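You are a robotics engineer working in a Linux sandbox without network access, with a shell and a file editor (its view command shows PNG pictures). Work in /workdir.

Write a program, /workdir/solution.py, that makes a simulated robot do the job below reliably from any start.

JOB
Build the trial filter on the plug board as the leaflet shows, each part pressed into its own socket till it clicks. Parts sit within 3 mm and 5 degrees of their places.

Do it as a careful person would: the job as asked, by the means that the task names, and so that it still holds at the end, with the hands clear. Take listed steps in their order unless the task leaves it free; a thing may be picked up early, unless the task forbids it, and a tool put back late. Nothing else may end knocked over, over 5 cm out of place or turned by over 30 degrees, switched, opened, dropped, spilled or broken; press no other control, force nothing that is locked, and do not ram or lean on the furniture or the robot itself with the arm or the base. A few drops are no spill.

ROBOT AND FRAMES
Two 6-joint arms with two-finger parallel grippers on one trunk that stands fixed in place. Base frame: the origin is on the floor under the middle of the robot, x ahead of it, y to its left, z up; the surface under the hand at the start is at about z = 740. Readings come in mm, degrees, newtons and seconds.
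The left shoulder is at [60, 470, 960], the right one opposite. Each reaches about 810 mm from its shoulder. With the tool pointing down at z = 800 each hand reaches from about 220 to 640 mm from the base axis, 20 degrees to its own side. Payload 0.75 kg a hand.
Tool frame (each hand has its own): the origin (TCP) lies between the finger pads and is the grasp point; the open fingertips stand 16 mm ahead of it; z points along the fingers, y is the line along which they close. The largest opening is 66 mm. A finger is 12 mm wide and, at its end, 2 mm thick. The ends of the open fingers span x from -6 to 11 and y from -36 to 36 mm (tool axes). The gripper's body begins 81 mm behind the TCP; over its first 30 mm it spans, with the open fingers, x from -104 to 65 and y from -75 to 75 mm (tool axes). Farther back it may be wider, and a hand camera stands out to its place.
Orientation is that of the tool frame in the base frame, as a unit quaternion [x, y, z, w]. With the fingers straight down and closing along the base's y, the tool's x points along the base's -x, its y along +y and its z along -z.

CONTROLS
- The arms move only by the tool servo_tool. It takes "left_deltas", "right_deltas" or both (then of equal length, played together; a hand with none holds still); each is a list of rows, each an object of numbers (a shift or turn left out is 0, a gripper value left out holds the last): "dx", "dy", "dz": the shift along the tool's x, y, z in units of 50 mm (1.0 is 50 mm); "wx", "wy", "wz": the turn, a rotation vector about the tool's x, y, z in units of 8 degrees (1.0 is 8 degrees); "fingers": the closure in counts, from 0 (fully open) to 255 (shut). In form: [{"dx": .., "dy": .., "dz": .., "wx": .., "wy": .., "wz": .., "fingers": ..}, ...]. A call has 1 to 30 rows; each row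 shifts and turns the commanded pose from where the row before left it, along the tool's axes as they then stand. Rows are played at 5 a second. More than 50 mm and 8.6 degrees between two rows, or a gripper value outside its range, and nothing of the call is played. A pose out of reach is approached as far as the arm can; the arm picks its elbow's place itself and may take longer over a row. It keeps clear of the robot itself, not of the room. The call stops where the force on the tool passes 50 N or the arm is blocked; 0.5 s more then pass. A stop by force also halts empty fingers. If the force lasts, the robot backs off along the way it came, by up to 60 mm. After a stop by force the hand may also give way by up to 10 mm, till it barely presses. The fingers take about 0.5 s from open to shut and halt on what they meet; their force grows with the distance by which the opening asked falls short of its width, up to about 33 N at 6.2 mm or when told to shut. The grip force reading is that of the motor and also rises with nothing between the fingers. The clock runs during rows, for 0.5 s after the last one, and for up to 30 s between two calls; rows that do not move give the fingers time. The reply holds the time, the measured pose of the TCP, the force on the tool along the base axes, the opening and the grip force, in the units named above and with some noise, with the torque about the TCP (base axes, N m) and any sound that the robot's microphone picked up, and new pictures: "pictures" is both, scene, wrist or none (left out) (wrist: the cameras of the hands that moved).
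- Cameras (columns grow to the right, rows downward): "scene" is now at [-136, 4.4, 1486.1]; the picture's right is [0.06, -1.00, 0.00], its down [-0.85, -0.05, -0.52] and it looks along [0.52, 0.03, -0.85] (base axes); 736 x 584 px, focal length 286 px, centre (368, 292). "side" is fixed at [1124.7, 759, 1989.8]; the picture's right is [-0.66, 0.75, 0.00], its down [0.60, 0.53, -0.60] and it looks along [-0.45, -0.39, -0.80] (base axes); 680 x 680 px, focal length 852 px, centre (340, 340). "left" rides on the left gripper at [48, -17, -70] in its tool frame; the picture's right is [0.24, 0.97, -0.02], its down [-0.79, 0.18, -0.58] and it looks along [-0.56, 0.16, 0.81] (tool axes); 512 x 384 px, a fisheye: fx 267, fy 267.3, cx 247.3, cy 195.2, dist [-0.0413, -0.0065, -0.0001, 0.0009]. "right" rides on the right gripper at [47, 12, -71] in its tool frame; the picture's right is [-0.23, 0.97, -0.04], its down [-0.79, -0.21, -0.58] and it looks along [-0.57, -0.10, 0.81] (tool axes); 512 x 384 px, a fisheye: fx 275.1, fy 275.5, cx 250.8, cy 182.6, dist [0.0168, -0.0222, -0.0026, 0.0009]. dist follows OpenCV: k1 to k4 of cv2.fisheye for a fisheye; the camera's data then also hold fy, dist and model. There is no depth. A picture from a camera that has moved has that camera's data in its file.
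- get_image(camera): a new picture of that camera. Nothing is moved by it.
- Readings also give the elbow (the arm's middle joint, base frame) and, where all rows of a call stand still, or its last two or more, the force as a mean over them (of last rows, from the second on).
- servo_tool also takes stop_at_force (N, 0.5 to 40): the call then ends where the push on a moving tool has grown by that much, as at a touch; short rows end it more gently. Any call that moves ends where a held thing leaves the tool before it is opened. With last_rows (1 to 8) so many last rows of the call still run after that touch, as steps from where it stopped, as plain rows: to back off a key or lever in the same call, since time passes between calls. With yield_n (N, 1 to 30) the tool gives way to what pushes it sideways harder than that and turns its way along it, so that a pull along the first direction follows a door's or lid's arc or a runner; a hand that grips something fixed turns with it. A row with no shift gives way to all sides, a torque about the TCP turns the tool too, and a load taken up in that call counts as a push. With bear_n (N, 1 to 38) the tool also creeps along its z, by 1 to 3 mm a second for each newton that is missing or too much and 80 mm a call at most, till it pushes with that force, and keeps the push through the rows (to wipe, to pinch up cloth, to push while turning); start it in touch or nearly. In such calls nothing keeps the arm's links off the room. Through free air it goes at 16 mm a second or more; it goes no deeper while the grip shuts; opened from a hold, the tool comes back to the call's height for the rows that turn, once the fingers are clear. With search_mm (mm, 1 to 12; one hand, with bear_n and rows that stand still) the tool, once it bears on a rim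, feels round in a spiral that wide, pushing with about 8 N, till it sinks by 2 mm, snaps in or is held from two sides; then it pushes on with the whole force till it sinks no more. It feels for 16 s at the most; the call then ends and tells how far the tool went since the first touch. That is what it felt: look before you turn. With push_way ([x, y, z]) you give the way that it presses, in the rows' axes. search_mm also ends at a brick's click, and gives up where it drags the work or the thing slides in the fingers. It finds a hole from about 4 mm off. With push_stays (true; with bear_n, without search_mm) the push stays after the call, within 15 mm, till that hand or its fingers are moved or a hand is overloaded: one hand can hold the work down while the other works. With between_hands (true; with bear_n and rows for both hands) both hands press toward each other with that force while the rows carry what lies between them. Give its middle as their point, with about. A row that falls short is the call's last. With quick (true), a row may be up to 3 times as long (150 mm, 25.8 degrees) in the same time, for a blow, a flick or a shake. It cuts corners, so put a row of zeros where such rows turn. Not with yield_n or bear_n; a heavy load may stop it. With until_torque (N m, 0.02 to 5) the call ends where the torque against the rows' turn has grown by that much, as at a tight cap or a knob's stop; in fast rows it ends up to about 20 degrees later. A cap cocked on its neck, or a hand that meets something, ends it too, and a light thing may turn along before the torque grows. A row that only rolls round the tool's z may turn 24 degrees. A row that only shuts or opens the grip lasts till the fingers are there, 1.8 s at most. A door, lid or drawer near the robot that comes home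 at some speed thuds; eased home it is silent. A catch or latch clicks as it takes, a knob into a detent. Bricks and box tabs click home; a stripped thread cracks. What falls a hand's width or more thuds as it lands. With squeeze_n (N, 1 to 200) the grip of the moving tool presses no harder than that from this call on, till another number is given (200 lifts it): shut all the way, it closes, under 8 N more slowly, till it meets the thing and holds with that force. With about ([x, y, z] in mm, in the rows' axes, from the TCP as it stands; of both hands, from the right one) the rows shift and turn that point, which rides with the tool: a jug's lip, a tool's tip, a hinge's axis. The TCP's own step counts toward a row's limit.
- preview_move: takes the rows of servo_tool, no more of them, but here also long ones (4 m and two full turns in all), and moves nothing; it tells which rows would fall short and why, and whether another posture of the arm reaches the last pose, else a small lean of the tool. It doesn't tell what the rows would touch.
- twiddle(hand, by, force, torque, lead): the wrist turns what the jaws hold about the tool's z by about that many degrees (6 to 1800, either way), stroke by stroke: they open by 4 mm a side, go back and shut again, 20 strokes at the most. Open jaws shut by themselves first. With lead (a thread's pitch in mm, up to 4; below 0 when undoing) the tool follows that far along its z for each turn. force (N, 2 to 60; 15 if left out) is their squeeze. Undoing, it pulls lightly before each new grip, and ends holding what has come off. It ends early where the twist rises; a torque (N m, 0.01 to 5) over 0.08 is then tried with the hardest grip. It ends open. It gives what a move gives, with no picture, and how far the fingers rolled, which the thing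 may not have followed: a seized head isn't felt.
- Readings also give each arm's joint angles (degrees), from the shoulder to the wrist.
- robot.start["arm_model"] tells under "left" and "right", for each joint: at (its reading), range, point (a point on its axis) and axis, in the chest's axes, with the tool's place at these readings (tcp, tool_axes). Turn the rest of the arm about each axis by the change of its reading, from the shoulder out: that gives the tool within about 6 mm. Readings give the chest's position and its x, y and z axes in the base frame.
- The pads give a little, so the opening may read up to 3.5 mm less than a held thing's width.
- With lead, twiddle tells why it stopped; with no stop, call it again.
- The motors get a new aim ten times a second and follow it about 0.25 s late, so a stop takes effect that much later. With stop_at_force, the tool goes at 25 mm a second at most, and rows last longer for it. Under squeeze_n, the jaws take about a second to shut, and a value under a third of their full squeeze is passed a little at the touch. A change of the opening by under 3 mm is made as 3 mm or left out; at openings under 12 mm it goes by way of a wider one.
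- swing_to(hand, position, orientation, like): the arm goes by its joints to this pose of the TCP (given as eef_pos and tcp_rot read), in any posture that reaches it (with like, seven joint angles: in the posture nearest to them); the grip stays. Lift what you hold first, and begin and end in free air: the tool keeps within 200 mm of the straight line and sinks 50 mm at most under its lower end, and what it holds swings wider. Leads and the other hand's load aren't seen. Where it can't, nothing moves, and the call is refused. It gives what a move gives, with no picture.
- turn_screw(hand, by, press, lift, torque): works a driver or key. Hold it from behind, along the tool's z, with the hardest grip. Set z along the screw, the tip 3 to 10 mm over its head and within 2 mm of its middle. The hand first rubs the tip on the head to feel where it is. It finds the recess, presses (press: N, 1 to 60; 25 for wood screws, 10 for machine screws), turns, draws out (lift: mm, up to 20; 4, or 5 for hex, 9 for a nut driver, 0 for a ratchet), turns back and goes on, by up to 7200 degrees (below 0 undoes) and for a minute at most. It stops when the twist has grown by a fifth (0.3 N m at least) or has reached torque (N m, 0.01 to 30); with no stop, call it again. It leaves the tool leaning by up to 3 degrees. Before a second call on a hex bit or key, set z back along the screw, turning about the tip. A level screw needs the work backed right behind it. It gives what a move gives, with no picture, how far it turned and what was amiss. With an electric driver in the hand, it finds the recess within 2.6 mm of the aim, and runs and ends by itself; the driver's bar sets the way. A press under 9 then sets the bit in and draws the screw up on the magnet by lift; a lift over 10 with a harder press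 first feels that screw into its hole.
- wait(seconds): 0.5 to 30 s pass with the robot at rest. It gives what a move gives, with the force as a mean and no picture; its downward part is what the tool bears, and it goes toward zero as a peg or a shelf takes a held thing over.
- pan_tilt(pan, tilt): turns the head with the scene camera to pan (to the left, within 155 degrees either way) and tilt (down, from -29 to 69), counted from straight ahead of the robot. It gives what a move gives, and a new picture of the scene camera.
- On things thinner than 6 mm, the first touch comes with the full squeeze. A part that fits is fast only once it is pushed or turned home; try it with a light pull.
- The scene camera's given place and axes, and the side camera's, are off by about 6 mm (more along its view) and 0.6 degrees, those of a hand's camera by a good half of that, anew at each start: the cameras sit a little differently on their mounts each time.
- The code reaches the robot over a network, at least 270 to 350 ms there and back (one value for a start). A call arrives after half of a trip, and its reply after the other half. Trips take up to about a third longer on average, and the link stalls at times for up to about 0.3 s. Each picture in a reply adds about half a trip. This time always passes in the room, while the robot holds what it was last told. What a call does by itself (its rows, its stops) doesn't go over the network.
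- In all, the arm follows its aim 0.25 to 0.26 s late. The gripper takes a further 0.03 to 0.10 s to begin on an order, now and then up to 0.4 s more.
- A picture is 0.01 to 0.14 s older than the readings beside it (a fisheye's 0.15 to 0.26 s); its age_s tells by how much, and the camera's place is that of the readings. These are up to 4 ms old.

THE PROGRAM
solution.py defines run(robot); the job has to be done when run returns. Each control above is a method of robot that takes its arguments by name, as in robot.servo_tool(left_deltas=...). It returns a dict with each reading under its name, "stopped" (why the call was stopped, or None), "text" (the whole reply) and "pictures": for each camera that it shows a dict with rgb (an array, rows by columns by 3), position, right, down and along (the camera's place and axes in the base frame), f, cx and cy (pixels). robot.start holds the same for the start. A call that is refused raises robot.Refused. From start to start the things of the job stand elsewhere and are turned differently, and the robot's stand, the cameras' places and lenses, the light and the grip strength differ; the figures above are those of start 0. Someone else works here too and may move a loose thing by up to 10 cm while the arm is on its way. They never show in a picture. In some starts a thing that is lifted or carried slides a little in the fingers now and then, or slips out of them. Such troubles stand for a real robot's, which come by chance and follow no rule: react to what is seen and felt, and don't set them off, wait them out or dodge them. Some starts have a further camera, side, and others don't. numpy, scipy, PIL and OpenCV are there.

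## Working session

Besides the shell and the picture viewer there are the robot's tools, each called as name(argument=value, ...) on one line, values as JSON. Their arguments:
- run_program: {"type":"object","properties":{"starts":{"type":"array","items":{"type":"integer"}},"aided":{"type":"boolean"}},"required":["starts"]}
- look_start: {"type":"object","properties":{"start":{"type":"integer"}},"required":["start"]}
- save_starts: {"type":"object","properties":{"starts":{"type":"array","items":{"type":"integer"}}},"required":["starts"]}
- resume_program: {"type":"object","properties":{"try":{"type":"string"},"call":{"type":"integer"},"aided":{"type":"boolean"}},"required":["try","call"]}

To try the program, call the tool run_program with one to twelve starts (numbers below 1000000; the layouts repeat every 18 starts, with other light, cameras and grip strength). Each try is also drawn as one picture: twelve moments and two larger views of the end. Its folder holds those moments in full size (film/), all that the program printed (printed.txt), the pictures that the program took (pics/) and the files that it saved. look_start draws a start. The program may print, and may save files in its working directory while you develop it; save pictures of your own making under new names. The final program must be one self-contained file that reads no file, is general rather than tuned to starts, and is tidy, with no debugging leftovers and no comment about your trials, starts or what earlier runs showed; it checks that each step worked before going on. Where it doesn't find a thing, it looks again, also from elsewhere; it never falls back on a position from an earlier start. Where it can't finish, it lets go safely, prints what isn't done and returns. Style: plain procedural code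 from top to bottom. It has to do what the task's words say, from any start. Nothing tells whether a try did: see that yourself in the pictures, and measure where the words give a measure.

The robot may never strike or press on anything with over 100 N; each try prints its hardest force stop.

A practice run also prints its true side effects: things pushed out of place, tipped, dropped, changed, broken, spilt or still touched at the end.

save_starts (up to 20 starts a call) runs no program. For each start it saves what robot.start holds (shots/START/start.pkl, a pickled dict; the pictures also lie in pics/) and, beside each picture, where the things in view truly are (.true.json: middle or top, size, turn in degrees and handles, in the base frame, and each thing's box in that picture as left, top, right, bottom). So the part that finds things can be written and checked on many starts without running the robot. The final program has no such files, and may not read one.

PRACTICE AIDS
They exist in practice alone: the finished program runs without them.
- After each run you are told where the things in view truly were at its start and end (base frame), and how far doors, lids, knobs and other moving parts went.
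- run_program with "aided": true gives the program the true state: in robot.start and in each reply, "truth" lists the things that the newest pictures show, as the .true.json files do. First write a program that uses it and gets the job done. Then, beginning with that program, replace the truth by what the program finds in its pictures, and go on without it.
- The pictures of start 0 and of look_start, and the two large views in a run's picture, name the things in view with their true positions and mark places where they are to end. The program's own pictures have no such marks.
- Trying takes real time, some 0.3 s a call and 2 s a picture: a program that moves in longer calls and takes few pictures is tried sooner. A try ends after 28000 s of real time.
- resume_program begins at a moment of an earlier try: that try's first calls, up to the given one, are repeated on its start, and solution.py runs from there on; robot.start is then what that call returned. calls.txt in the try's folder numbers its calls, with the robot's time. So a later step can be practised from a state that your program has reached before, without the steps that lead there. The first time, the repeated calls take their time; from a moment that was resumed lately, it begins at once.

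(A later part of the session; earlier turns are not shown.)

run_program(starts=[1000,1001,1002,1003,1004,1005], aided=true)

```text
start 1000: the program ran to its end; ended at 1842 s after 811 calls; force stops 0; side effects: none; picture: runs/028_start1000/film.png
truly, at the start (base frame, mm): fuse plug middle [278.0, -224.0, 750.0], turned -155.0 degrees; large choke middle [254.0, -295.0, 750.0], turned 139.0 degrees; small choke middle [317.0, 121.0, 750.0], turned 152.0 degrees; line link middle [303.0, 228.0, 750.0], turned 91.0 degrees; neutral link middle [453.0, -224.0, 760.0], turned 18.0 degrees; large choke middle [385.0, 506.0, 750.0], turned -5.0 degrees; small choke middle [307.0, 357.0, 750.0], turned 157.0 degrees; neutral link middle [570.0, -217.0, 750.0], turned 0.0 degrees; earth link middle [682.0, 368.0, 750.0], turned -103.0 degrees; ferrite plug middle [289.0, 52.0, 750.0], turned -85.0 degrees; earth link middle [537.0, 511.0, 750.0], turned -58.0 degrees; earth link middle [601.0, 246.0, 750.0], turned -21.0 degrees; varistor plug middle [422.0, -374.0, 750.0], turned -85.0 degrees; resistor plug middle [293.0, 519.0, 750.0], turned 99.0 degrees; film capacitor middle [274.0, -97.0, 750.0], turned 165.0 degrees; film capacitor middle [624.0, 288.0, 750.0], turned -90.0 degrees
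truly, at the end (base frame, mm): fuse plug middle [545.0, 218.0, 773.0], turned 88.0 degrees; large choke middle [409.0, 101.0, 785.0], turned 88.0 degrees; small choke middle [406.0, -18.0, 781.0], turned 88.0 degrees; line link middle [535.0, -142.0, 775.0], turned 88.0 degrees; neutral link middle [403.0, -139.0, 774.0], turned -92.0 degrees; large choke middle [541.0, 98.0, 785.0], turned 88.0 degrees; small choke middle [538.0, -22.0, 780.0], turned 88.0 degrees; neutral link middle [413.0, 222.0, 775.0], turned 88.0 degrees; earth link middle [357.0, -137.0, 775.0], turned 88.0 degrees; ferrite plug middle [363.0, 103.0, 775.0], turned 88.0 degrees; earth link middle [367.0, 223.0, 774.0], turned 88.0 degrees; earth link middle [360.0, -17.0, 775.0], turned 88.0 degrees; varistor plug middle [477.0, 184.0, 781.0], turned -2.0 degrees; resistor plug middle [476.0, 136.0, 774.0], turned -2.0 degrees; film capacitor middle [471.0, -56.0, 779.0], turned -2.0 degrees; film capacitor middle [474.0, 64.0, 779.0], turned -2.0 degrees
calls 811 pics 131 real 1801s cpu 122s

start 1001: the program ran to its end; ended at 1833 s after 787 calls; force stops 0; side effects: none; picture: runs/028_start1001/film.png
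truly, at the start (base frame, mm): fuse plug middle [726.0, -377.0, 757.0], turned 135.0 degrees; large choke middle [572.0, -483.0, 757.0], turned 18.0 degrees; small choke middle [236.0, 303.0, 757.0], turned -179.0 degrees; line link middle [287.0, 92.0, 757.0], turned -159.0 degrees; neutral link middle [382.0, -474.0, 757.0], turned -49.0 degrees; large choke middle [614.0, 177.0, 757.0], turned -112.0 degrees; small choke middle [705.0, 286.0, 757.0], turned 59.0 degrees; neutral link middle [636.0, -463.0, 757.0], turned -41.0 degrees; earth link middle [624.0, 326.0, 757.0], turned -120.0 degrees; ferrite plug middle [299.0, -166.0, 757.0], turned 141.0 degrees; earth link middle [261.0, 164.0, 757.0], turned -79.0 degrees; earth link middle [463.0, 252.0, 757.0], turned -62.0 degrees; varistor plug middle [719.0, -282.0, 757.0], turned 12.0 degrees; resistor plug middle [289.0, 16.0, 757.0], turned -44.0 degrees; film capacitor middle [593.0, -266.0, 757.0], turned -84.0 degrees; film capacitor middle [368.0, 432.0, 757.0], turned 28.0 degrees
truly, at the end (base frame, mm): fuse plug middle [520.0, 174.0, 779.0], turned 97.0 degrees; large choke middle [403.0, 39.0, 791.0], turned 97.0 degrees; small choke middle [418.0, -81.0, 787.0], turned 97.0 degrees; line link middle [564.0, -184.0, 781.0], turned 97.0 degrees; neutral link middle [389.0, 158.0, 781.0], turned 97.0 degrees; large choke middle [534.0, 55.0, 791.0], turned 97.0 degrees; small choke middle [549.0, -65.0, 787.0], turned 97.0 degrees; neutral link middle [432.0, -200.0, 782.0], turned 97.0 degrees; earth link middle [387.0, -205.0, 781.0], turned 97.0 degrees; ferrite plug middle [358.0, 33.0, 782.0], turned 97.0 degrees; earth link middle [372.0, -86.0, 781.0], turned 97.0 degrees; earth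 link middle [343.0, 152.0, 782.0], turned 97.0 degrees; varistor plug middle [458.0, 130.0, 787.0], turned 7.0 degrees; resistor plug middle [464.0, 82.0, 779.0], turned 7.0 degrees; film capacitor middle [473.0, 11.0, 786.0], turned 7.0 degrees; film capacitor middle [488.0, -108.0, 785.0], turned -173.0 degrees
calls 787 pics 130 real 1809s cpu 119s

start 1002: the program ran to its end; ended at 2042 s after 883 calls; force stops 0; side effects: none; picture: runs/028_start1002/film.png
truly, at the start (base frame, mm): fuse plug middle [293.0, -455.0, 755.0], turned 81.0 degrees; large choke middle [411.0, -407.0, 755.0], turned -58.0 degrees; small choke middle [582.0, 155.0, 755.0], turned -44.0 degrees; line link middle [456.0, 506.0, 755.0], turned 21.0 degrees; neutral link middle [394.0, -461.0, 755.0], turned 75.0 degrees; large choke middle [692.0, 383.0, 755.0], turned 121.0 degrees; small choke middle [293.0, 484.0, 755.0], turned -81.0 degrees; neutral link middle [606.0, -272.0, 755.0], turned -130.0 degrees; earth link middle [374.0, 538.0, 755.0], turned 93.0 degrees; ferrite plug middle [297.0, -212.0, 755.0], turned -28.0 degrees; earth link middle [292.0, 278.0, 755.0], turned 30.0 degrees; earth link middle [373.0, 474.0, 755.0], turned -28.0 degrees; varistor plug middle [323.0, -397.0, 755.0], turned -82.0 degrees; resistor plug middle [523.0, 272.0, 755.0], turned -107.0 degrees; film capacitor middle [578.0, -403.0, 755.0], turned 136.0 degrees; film capacitor middle [526.0, 495.0, 755.0], turned 54.0 degrees
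truly, at the end (base frame, mm): fuse plug middle [515.0, 206.0, 779.0], turned 89.0 degrees; large choke middle [512.0, 87.0, 789.0], turned 89.0 degrees; small choke middle [378.0, -30.0, 785.0], turned 89.0 degrees; line link middle [507.0, -154.0, 779.0], turned 89.0 degrees; neutral link middle [383.0, 210.0, 779.0], turned 89.0 degrees; large choke middle [380.0, 89.0, 789.0], turned 89.0 degrees; small choke middle [510.0, -34.0, 785.0], turned 89.0 degrees; neutral link middle [375.0, -151.0, 779.0], turned 89.0 degrees; earth link middle [337.0, 210.0, 779.0], turned 89.0 degrees; ferrite plug middle [334.0, 90.0, 781.0], turned 89.0 degrees; earth link middle [332.0, -30.0, 779.0], turned 89.0 degrees; earth link middle [329.0, -150.0, 779.0], turned 89.0 degrees; varistor plug middle [448.0, 172.0, 785.0], turned -1.0 degrees; resistor plug middle [447.0, 124.0, 777.0], turned -1.0 degrees; film capacitor middle [445.0, 52.0, 784.0], turned -1.0 degrees; film capacitor middle [443.0, -68.0, 784.0], turned -1.0 degrees
calls 883 pics 137 real 2014s cpu 129s

start 1003: the program ran to its end; ended at 1875 s after 775 calls; force stops 0; side effects: none; picture: runs/028_start1003/film.png
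truly, at the start (base frame, mm): fuse plug middle [608.0, -248.0, 752.0], turned 152.0 degrees; large choke middle [704.0, -435.0, 752.0], turned 63.0 degrees; small choke middle [721.0, 374.0, 752.0], turned -122.0 degrees; line link middle [599.0, 424.0, 752.0], turned 53.0 degrees; neutral link middle [391.0, -277.0, 752.0], turned -175.0 degrees; large choke middle [697.0, 227.0, 752.0], turned 90.0 degrees; small choke middle [334.0, 388.0, 752.0], turned 71.0 degrees; neutral link middle [293.0, -208.0, 752.0], turned 167.0 degrees; earth link middle [482.0, 415.0, 752.0], turned -2.0 degrees; ferrite plug middle [304.0, -283.0, 752.0], turned 60.0 degrees; earth link middle [255.0, 94.0, 752.0], turned 70.0 degrees; earth link middle [516.0, 241.0, 752.0], turned 73.0 degrees; varistor plug middle [478.0, -276.0, 752.0], turned -102.0 degrees; resistor plug middle [611.0, 222.0, 752.0], turned -95.0 degrees; film capacitor middle [296.0, -493.0, 752.0], turned 73.0 degrees; film capacitor middle [441.0, 242.0, 752.0], turned 102.0 degrees
truly, at the end (base frame, mm): fuse plug middle [529.0, 157.0, 776.0], turned 91.0 degrees; large choke middle [531.0, 37.0, 787.0], turned 91.0 degrees; small choke middle [533.0, -83.0, 782.0], turned 91.0 degrees; line link middle [535.0, -204.0, 777.0], turned 91.0 degrees; neutral link middle [403.0, -206.0, 776.0], turned 91.0 degrees; large choke middle [399.0, 35.0, 788.0], turned 91.0 degrees; small choke middle [401.0, -85.0, 784.0], turned 91.0 degrees; neutral link middle [397.0, 155.0, 777.0], turned 91.0 degrees; earth link middle [357.0, -206.0, 777.0], turned 91.0 degrees; ferrite plug middle [353.0, 34.0, 777.0], turned 91.0 degrees; earth link middle [351.0, 154.0, 777.0], turned 91.0 degrees; earth link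 middle [355.0, -86.0, 776.0], turned 91.0 degrees; varistor plug middle [464.0, 120.0, 782.0], turned 1.0 degrees; resistor plug middle [464.0, 72.0, 775.0], turned 1.0 degrees; film capacitor middle [467.0, -120.0, 782.0], turned -179.0 degrees; film capacitor middle [466.0, 0.0, 781.0], turned 1.0 degrees
calls 775 pics 144 real 1870s cpu 139s

start 1004: the program ran to its end; ended at 1779 s after 737 calls; force stops 0; side effects: none; picture: runs/028_start1004/film.png
truly, at the start (base frame, mm): fuse plug middle [545.0, -316.0, 740.0], turned -131.0 degrees; large choke middle [285.0, -329.0, 740.0], turned -18.0 degrees; small choke middle [291.0, 16.0, 740.0], turned -150.0 degrees; line link middle [677.0, 202.0, 740.0], turned -130.0 degrees; neutral link middle [377.0, -322.0, 740.0], turned 12.0 degrees; large choke middle [602.0, 394.0, 740.0], turned 15.0 degrees; small choke middle [309.0, 424.0, 740.0], turned 13.0 degrees; neutral link middle [387.0, -515.0, 740.0], turned -61.0 degrees; earth link middle [280.0, 326.0, 740.0], turned 10.0 degrees; ferrite plug middle [460.0, -524.0, 740.0], turned -82.0 degrees; earth link middle [699.0, 350.0, 740.0], turned -4.0 degrees; earth link middle [507.0, 434.0, 740.0], turned -124.0 degrees; varistor plug middle [720.0, -376.0, 740.0], turned -153.0 degrees; resistor plug middle [654.0, 276.0, 740.0], turned -41.0 degrees; film capacitor middle [330.0, -431.0, 740.0], turned 172.0 degrees; film capacitor middle [422.0, 437.0, 740.0], turned 59.0 degrees
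truly, at the end (base frame, mm): fuse plug middle [542.0, 119.0, 763.0], turned 93.0 degrees; large choke middle [416.0, -9.0, 775.0], turned 93.0 degrees; small choke middle [555.0, -121.0, 771.0], turned 93.0 degrees; line link middle [561.0, -241.0, 765.0], turned 93.0 degrees; neutral link middle [409.0, 111.0, 764.0], turned 93.0 degrees; large choke middle [548.0, -2.0, 775.0], turned 93.0 degrees; small choke middle [423.0, -129.0, 770.0], turned 93.0 degrees; neutral link middle [429.0, -248.0, 766.0], turned 93.0 degrees; earth link middle [377.0, -131.0, 764.0], turned 93.0 degrees; ferrite plug middle [370.0, -11.0, 766.0], turned 93.0 degrees; earth link middle [364.0, 108.0, 766.0], turned 93.0 degrees; earth link middle [383.0, -251.0, 765.0], turned 93.0 degrees; varistor plug middle [477.0, 79.0, 771.0], turned 3.0 degrees; resistor plug middle [480.0, 31.0, 763.0], turned 3.0 degrees; film capacitor middle [484.0, -41.0, 769.0], turned 3.0 degrees; film capacitor middle [490.0, -161.0, 769.0], turned -177.0 degrees
calls 737 pics 130 real 1788s cpu 128s

start 1005: the program ran to its end; ended at 1753 s after 725 calls; force stops 0; side effects: none; picture: runs/028_start1005/film.png
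truly, at the start (base frame, mm): fuse plug middle [293.0, -169.0, 751.0], turned 125.0 degrees; large choke middle [722.0, -200.0, 751.0], turned 111.0 degrees; small choke middle [446.0, 320.0, 753.0], turned -64.0 degrees; line link middle [610.0, 520.0, 751.0], turned 41.0 degrees; neutral link middle [627.0, -164.0, 751.0], turned -29.0 degrees; large choke middle [300.0, 463.0, 751.0], turned 2.0 degrees; small choke middle [307.0, 140.0, 751.0], turned -21.0 degrees; neutral link middle [376.0, -382.0, 751.0], turned 138.0 degrees; earth link middle [491.0, 497.0, 751.0], turned -83.0 degrees; ferrite plug middle [302.0, -343.0, 751.0], turned -180.0 degrees; earth link middle [399.0, 562.0, 751.0], turned -132.0 degrees; earth link middle [608.0, 255.0, 751.0], turned -22.0 degrees; varistor plug middle [382.0, -185.0, 751.0], turned 168.0 degrees; resistor plug middle [614.0, 40.0, 751.0], turned 61.0 degrees; film capacitor middle [678.0, -322.0, 751.0], turned 119.0 degrees; film capacitor middle [712.0, 412.0, 751.0], turned -173.0 degrees
truly, at the end (base frame, mm): fuse plug middle [553.0, 249.0, 774.0], turned 90.0 degrees; large choke middle [421.0, 129.0, 786.0], turned 90.0 degrees; small choke middle [421.0, 9.0, 781.0], turned 90.0 degrees; line link middle [553.0, -112.0, 775.0], turned 90.0 degrees; neutral link middle [421.0, -112.0, 775.0], turned 90.0 degrees; large choke middle [553.0, 129.0, 786.0], turned 90.0 degrees; small choke middle [553.0, 8.0, 781.0], turned 90.0 degrees; neutral link middle [421.0, 249.0, 775.0], turned -90.0 degrees; earth link middle [375.0, -112.0, 776.0], turned 90.0 degrees; ferrite plug middle [375.0, 129.0, 776.0], turned 90.0 degrees; earth link middle [375.0, 248.0, 775.0], turned -90.0 degrees; earth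 link middle [375.0, 9.0, 776.0], turned 90.0 degrees; varistor plug middle [487.0, 212.0, 781.0], turned 0.0 degrees; resistor plug middle [487.0, 164.0, 775.0], turned 0.0 degrees; film capacitor middle [487.0, -28.0, 780.0], turned 180.0 degrees; film capacitor middle [487.0, 93.0, 780.0], turned 0.0 degrees
calls 725 pics 130 real 1760s cpu 128s
```

```bash
cd /workdir && for s in 1000 1001 1002 1003 1004 1005; do echo "## $s"; grep -E "PULLED|HEIGHT|pressed from above|NOT SEATED|\] SEATED|TRUE \[\(" runs/028_start$s/say.txt | awk '/TRUE/{t=$0; next} /HEIGHT/{sub(/.*TRUE/,"",t); printf "%s H %s %s |", t, $4, $5; t=""; next} /PULLED/{printf "PULLED %s ", $4; next} /pressed from/{printf " repress %s ", $7; next} {print " " $3; t=""}'; done
```

```text
## 1000
 [('fuse plug', 753.0, 0)] H 0.60 0.33 | SEATED
 [('large choke', 753.0, 1)] H -0.20 0.40 | SEATED
 [('small choke', 753.0, 0)] H -0.20 0.54 | SEATED
PULLED 0.59  [('line link', 754.0, 0)] H 1.00 0.46 | SEATED
PULLED 2.02  [('large choke', 754.0, 1)] H 2.20 0.33 | repress False  [('large choke', 753.0, 0)] H -0.00 0.52 | SEATED
 [('small choke', 753.0, 0)] H -0.00 0.39 | SEATED
 [('neutral link', 753.0, 1)] H 0.40 0.58 | SEATED
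 [('neutral link', 753.0, 0)] H 0.40 0.56 | SEATED
 H 2.00 0.41 | repress False  H 0.40 0.53 | SEATED
 H 0.80 0.54 | SEATED
 H 0.60 0.46 | SEATED
 H -0.40 0.43 | SEATED
 [('film capacitor', 753.0, 1)] H 0.80 0.42 | SEATED
 [('film capacitor', 753.0, 1)] H 0.60 0.59 | SEATED
 repress True  [('resistor plug', 753.0, 0)] H -0.00 0.41 | SEATED
 [('varistor plug', 753.0, 1)] H -0.20 0.72 | SEATED
 [('ferrite plug', 753.0, 1)] H -0.20 0.44 | SEATED
PULLED 1.44  [('earth link', 754.0, 1)] H 1.60 0.41 | repress False  [('earth link', 753.0, 0)] H 1.20 0.58 | SEATED
PULLED 0.76  [('earth link', 754.0, 1)] H 0.60 0.51 | SEATED
 [('earth link', 754.0, 0)] H 0.60 0.47 | SEATED
## 1001
 [('small choke', 759.0, 1)] H -0.20 0.61 | SEATED
PULLED 1.08  [('fuse plug', 761.0, 1)] H 2.20 0.54 | repress False  [('fuse plug', 759.0, 0)] H 0.40 0.49 | SEATED
 [('large choke', 759.0, 0)] H -0.40 0.43 | SEATED
 [('line link', 759.0, 0)] H -0.00 0.61 | SEATED
PULLED 0.04  [('small choke', 760.0, 0)] H -0.20 0.45 | SEATED
 [('large choke', 759.0, 0)] H -0.40 0.55 | SEATED
 [('neutral link', 760.0, 1)] H 0.80 0.58 | SEATED
PULLED 1.34  [('neutral link', 761.0, 1)] H 1.60 0.52 | repress False  [('neutral link', 759.0, 1)] H -0.20 0.76 | SEATED
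 H 0.40 0.66 | SEATED
 H -0.00 0.41 | SEATED
 H -0.40 0.40 | SEATED
 H -0.20 0.38 | SEATED
 [('film capacitor', 759.0, 0)] H -0.20 0.50 | SEATED
 [('film capacitor', 759.0, 1)] H -0.40 0.58 | SEATED
 [('resistor plug', 759.0, 0)] H 0.20 0.41 | SEATED
 [('varistor plug', 759.0, 0)] H -0.20 0.69 | SEATED
 [('ferrite plug', 760.0, 1)] H -1.40 0.47 | SEATED
 [('earth link', 759.0, 2)] H -0.00 0.53 | SEATED
PULLED 0.40  [('earth link', 760.0, 1)] H -0.20 0.49 | SEATED
PULLED 0.82  [('earth link', 761.0, 1)] H 2.20 0.58 | repress False  [('earth link', 759.0, 3)] H 0.40 0.62 | SEATED
## 1002
PULLED 1.18  [('fuse plug', 759.0, 1)] H 0.80 0.41 | SEATED
 [('large choke', 758.0, 1)] H -0.20 0.54 | SEATED
PULLED 0.39  [('small choke', 759.0, 0)] H 1.80 0.50 | repress False  [('small choke', 757.0, 0)] H 0.60 0.67 | SEATED
 [('line link', 758.0, 0)] H -0.20 0.56 | SEATED
 [('large choke', 758.0, 1)] H -0.20 0.34 | SEATED
 [('small choke', 758.0, 0)] H -0.40 0.41 | SEATED
 [('neutral link', 758.0, 1)] H 0.80 0.56 | SEATED
 [('neutral link', 758.0, 0)] H -0.20 0.56 | SEATED
 H 0.40 0.35 | SEATED
 H -0.40 0.57 | SEATED
 H 0.60 0.39 | SEATED
 H -0.40 0.48 | SEATED
PULLED 0.22  [('film capacitor', 758.0, 0)] H -0.40 0.41 | SEATED
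 [('film capacitor', 758.0, 1)] H -0.20 0.62 | SEATED
 [('resistor plug', 758.0, 0)] H -0.40 0.47 | SEATED
 [('varistor plug', 758.0, 0)] H 1.00 0.72 | SEATED
 [('ferrite plug', 758.0, 1)] H 0.20 0.29 | SEATED
 repress False  repress False  NOT
 [('earth link', 758.0, 0)] H 0.20 0.56 | SEATED
 repress True  [('earth link', 757.0, 1)] H -0.20 0.70 | SEATED
PULLED 2.12  [('earth link', 760.0, 0)] H 3.40 0.48 | repress False  [('earth link', 758.0, 1)] H -0.20 0.70 | SEATED
## 1003
PULLED 0.65  [('fuse plug', 756.0, 0)] H 0.80 0.33 | SEATED
 [('large choke', 755.0, 0)] H -0.20 0.40 | SEATED
PULLED 1.63  [('small choke', 756.0, 0)] H 2.20 0.44 | repress False  [('small choke', 755.0, 0)] H 0.60 0.66 | SEATED
 [('line link', 755.0, 1)] H -0.40 0.53 | SEATED
PULLED 1.79  [('small choke', 756.0, 0)] H 1.40 0.33 | SEATED
PULLED 1.42  [('large choke', 756.0, 0)] H 1.20 0.43 | SEATED
 [('neutral link', 755.0, 0)] H -0.60 0.55 | SEATED
PULLED -0.06  [('neutral link', 755.0, 1)] H 0.20 0.56 | SEATED
 H 0.40 0.55 | SEATED
 H -0.00 0.44 | SEATED
 H 1.00 0.42 | SEATED
PULLED 2.04  H 2.20 0.39 | repress False  H 0.20 0.42 | SEATED
PULLED 1.31  [('film capacitor', 756.0, 1)] H 1.40 0.49 | SEATED
PULLED 1.51  [('film capacitor', 756.0, 1)] H 1.60 0.57 | repress False  [('film capacitor', 755.0, 0)] H -0.20 0.57 | SEATED
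PULLED 1.08  [('resistor plug', 756.0, 1)] H 1.60 0.47 | repress False  [('resistor plug', 755.0, 0)] H -0.20 0.38 | SEATED
PULLED 2.05  [('varistor plug', 757.0, 0)] H 2.20 0.67 | repress False  [('varistor plug', 755.0, 0)] H -0.60 0.76 | SEATED
 [('ferrite plug', 755.0, 0)] H -0.00 0.34 | SEATED
 [('earth link', 756.0, 0)] H 0.60 0.53 | SEATED
 [('earth link', 755.0, 1)] H 0.60 0.46 | SEATED
 [('earth link', 755.0, 0)] H -0.40 0.53 | SEATED
## 1004
PULLED 3.83  [('large choke', 747.0, 1)] H 3.60 0.38 | repress False  [('large choke', 743.0, 0)] H -0.20 0.46 | SEATED
 [('line link', 743.0, 0)] H -0.00 0.48 | SEATED
 [('small choke', 743.0, 1)] H -0.00 0.52 | SEATED
PULLED 0.57  [('fuse plug', 743.0, 1)] H 0.60 0.35 | SEATED
PULLED 0.92  [('small choke', 745.0, 1)] H 3.00 0.33 | repress False  [('small choke', 743.0, 0)] H 0.40 0.60 | SEATED
 [('large choke', 743.0, 0)] H -0.20 0.42 | SEATED
PULLED 1.27  [('neutral link', 745.0, 0)] H 0.80 0.52 | SEATED
 [('neutral link', 743.0, 0)] H 0.80 0.60 | SEATED
 H 0.20 0.36 | SEATED
 H 0.80 0.55 | SEATED
 H 0.80 0.46 | SEATED
PULLED 2.53  H 3.00 0.39 | repress False  H 0.20 0.47 | SEATED
 [('film capacitor', 743.0, 1)] H -0.00 0.59 | SEATED
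 [('film capacitor', 743.0, 0)] H -0.40 0.63 | SEATED
 [('resistor plug', 743.0, 0)] H -0.20 0.46 | SEATED
 [('varistor plug', 744.0, 0)] H 1.40 0.60 | SEATED
PULLED 0.02  [('ferrite plug', 743.0, 0)] H -1.00 0.32 | SEATED
 [('earth link', 743.0, 1)] H 0.80 0.34 | SEATED
 [('earth link', 743.0, 0)] H -1.40 0.45 | SEATED
PULLED 1.41  [('earth link', 744.0, 0)] H 1.20 0.52 | SEATED
## 1005
 [('fuse plug', 754.0, 0)] H -0.80 0.28 | SEATED
PULLED 3.55  [('small choke', 757.0, 1)] H 3.20 0.50 | repress False  [('small choke', 754.0, 0)] H 0.20 0.58 | SEATED
 [('large choke', 754.0, 1)] H 1.00 0.36 | SEATED
 [('line link', 754.0, 1)] H 0.80 0.49 | SEATED
 [('large choke', 754.0, 1)] H 0.40 0.44 | SEATED
PULLED 1.55  [('small choke', 756.0, 1)] H 2.20 0.32 | repress False  [('small choke', 754.0, 0)] H -0.40 0.46 | SEATED
PULLED 2.10  [('neutral link', 755.0, 1)] H 2.60 0.53 | repress False  [('neutral link', 754.0, 0)] H -0.00 0.74 | SEATED
 [('neutral link', 754.0, 1)] H -1.20 0.39 | SEATED
PULLED 0.52  H 0.60 0.45 | SEATED
 H 1.00 0.54 | SEATED
 H 0.40 0.47 | SEATED
 H -0.00 0.47 | SEATED
PULLED 0.13  [('film capacitor', 754.0, 0)] H -0.40 0.46 | SEATED
 [('film capacitor', 754.0, 1)] H 0.20 0.64 | SEATED
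PULLED 1.53  [('resistor plug', 755.0, 0)] H 0.60 0.55 | SEATED
 [('varistor plug', 754.0, 0)] H 0.40 0.73 | SEATED
 [('ferrite plug', 754.0, 0)] H -0.40 0.34 | SEATED
 [('earth link', 754.0, 0)] H 1.00 0.36 | SEATED
PULLED 0.51  [('earth link', 754.0, 0)] H 1.40 0.56 | SEATED
PULLED 0.70  [('earth link', 754.0, 1)] H -0.00 0.65 | SEATED
```

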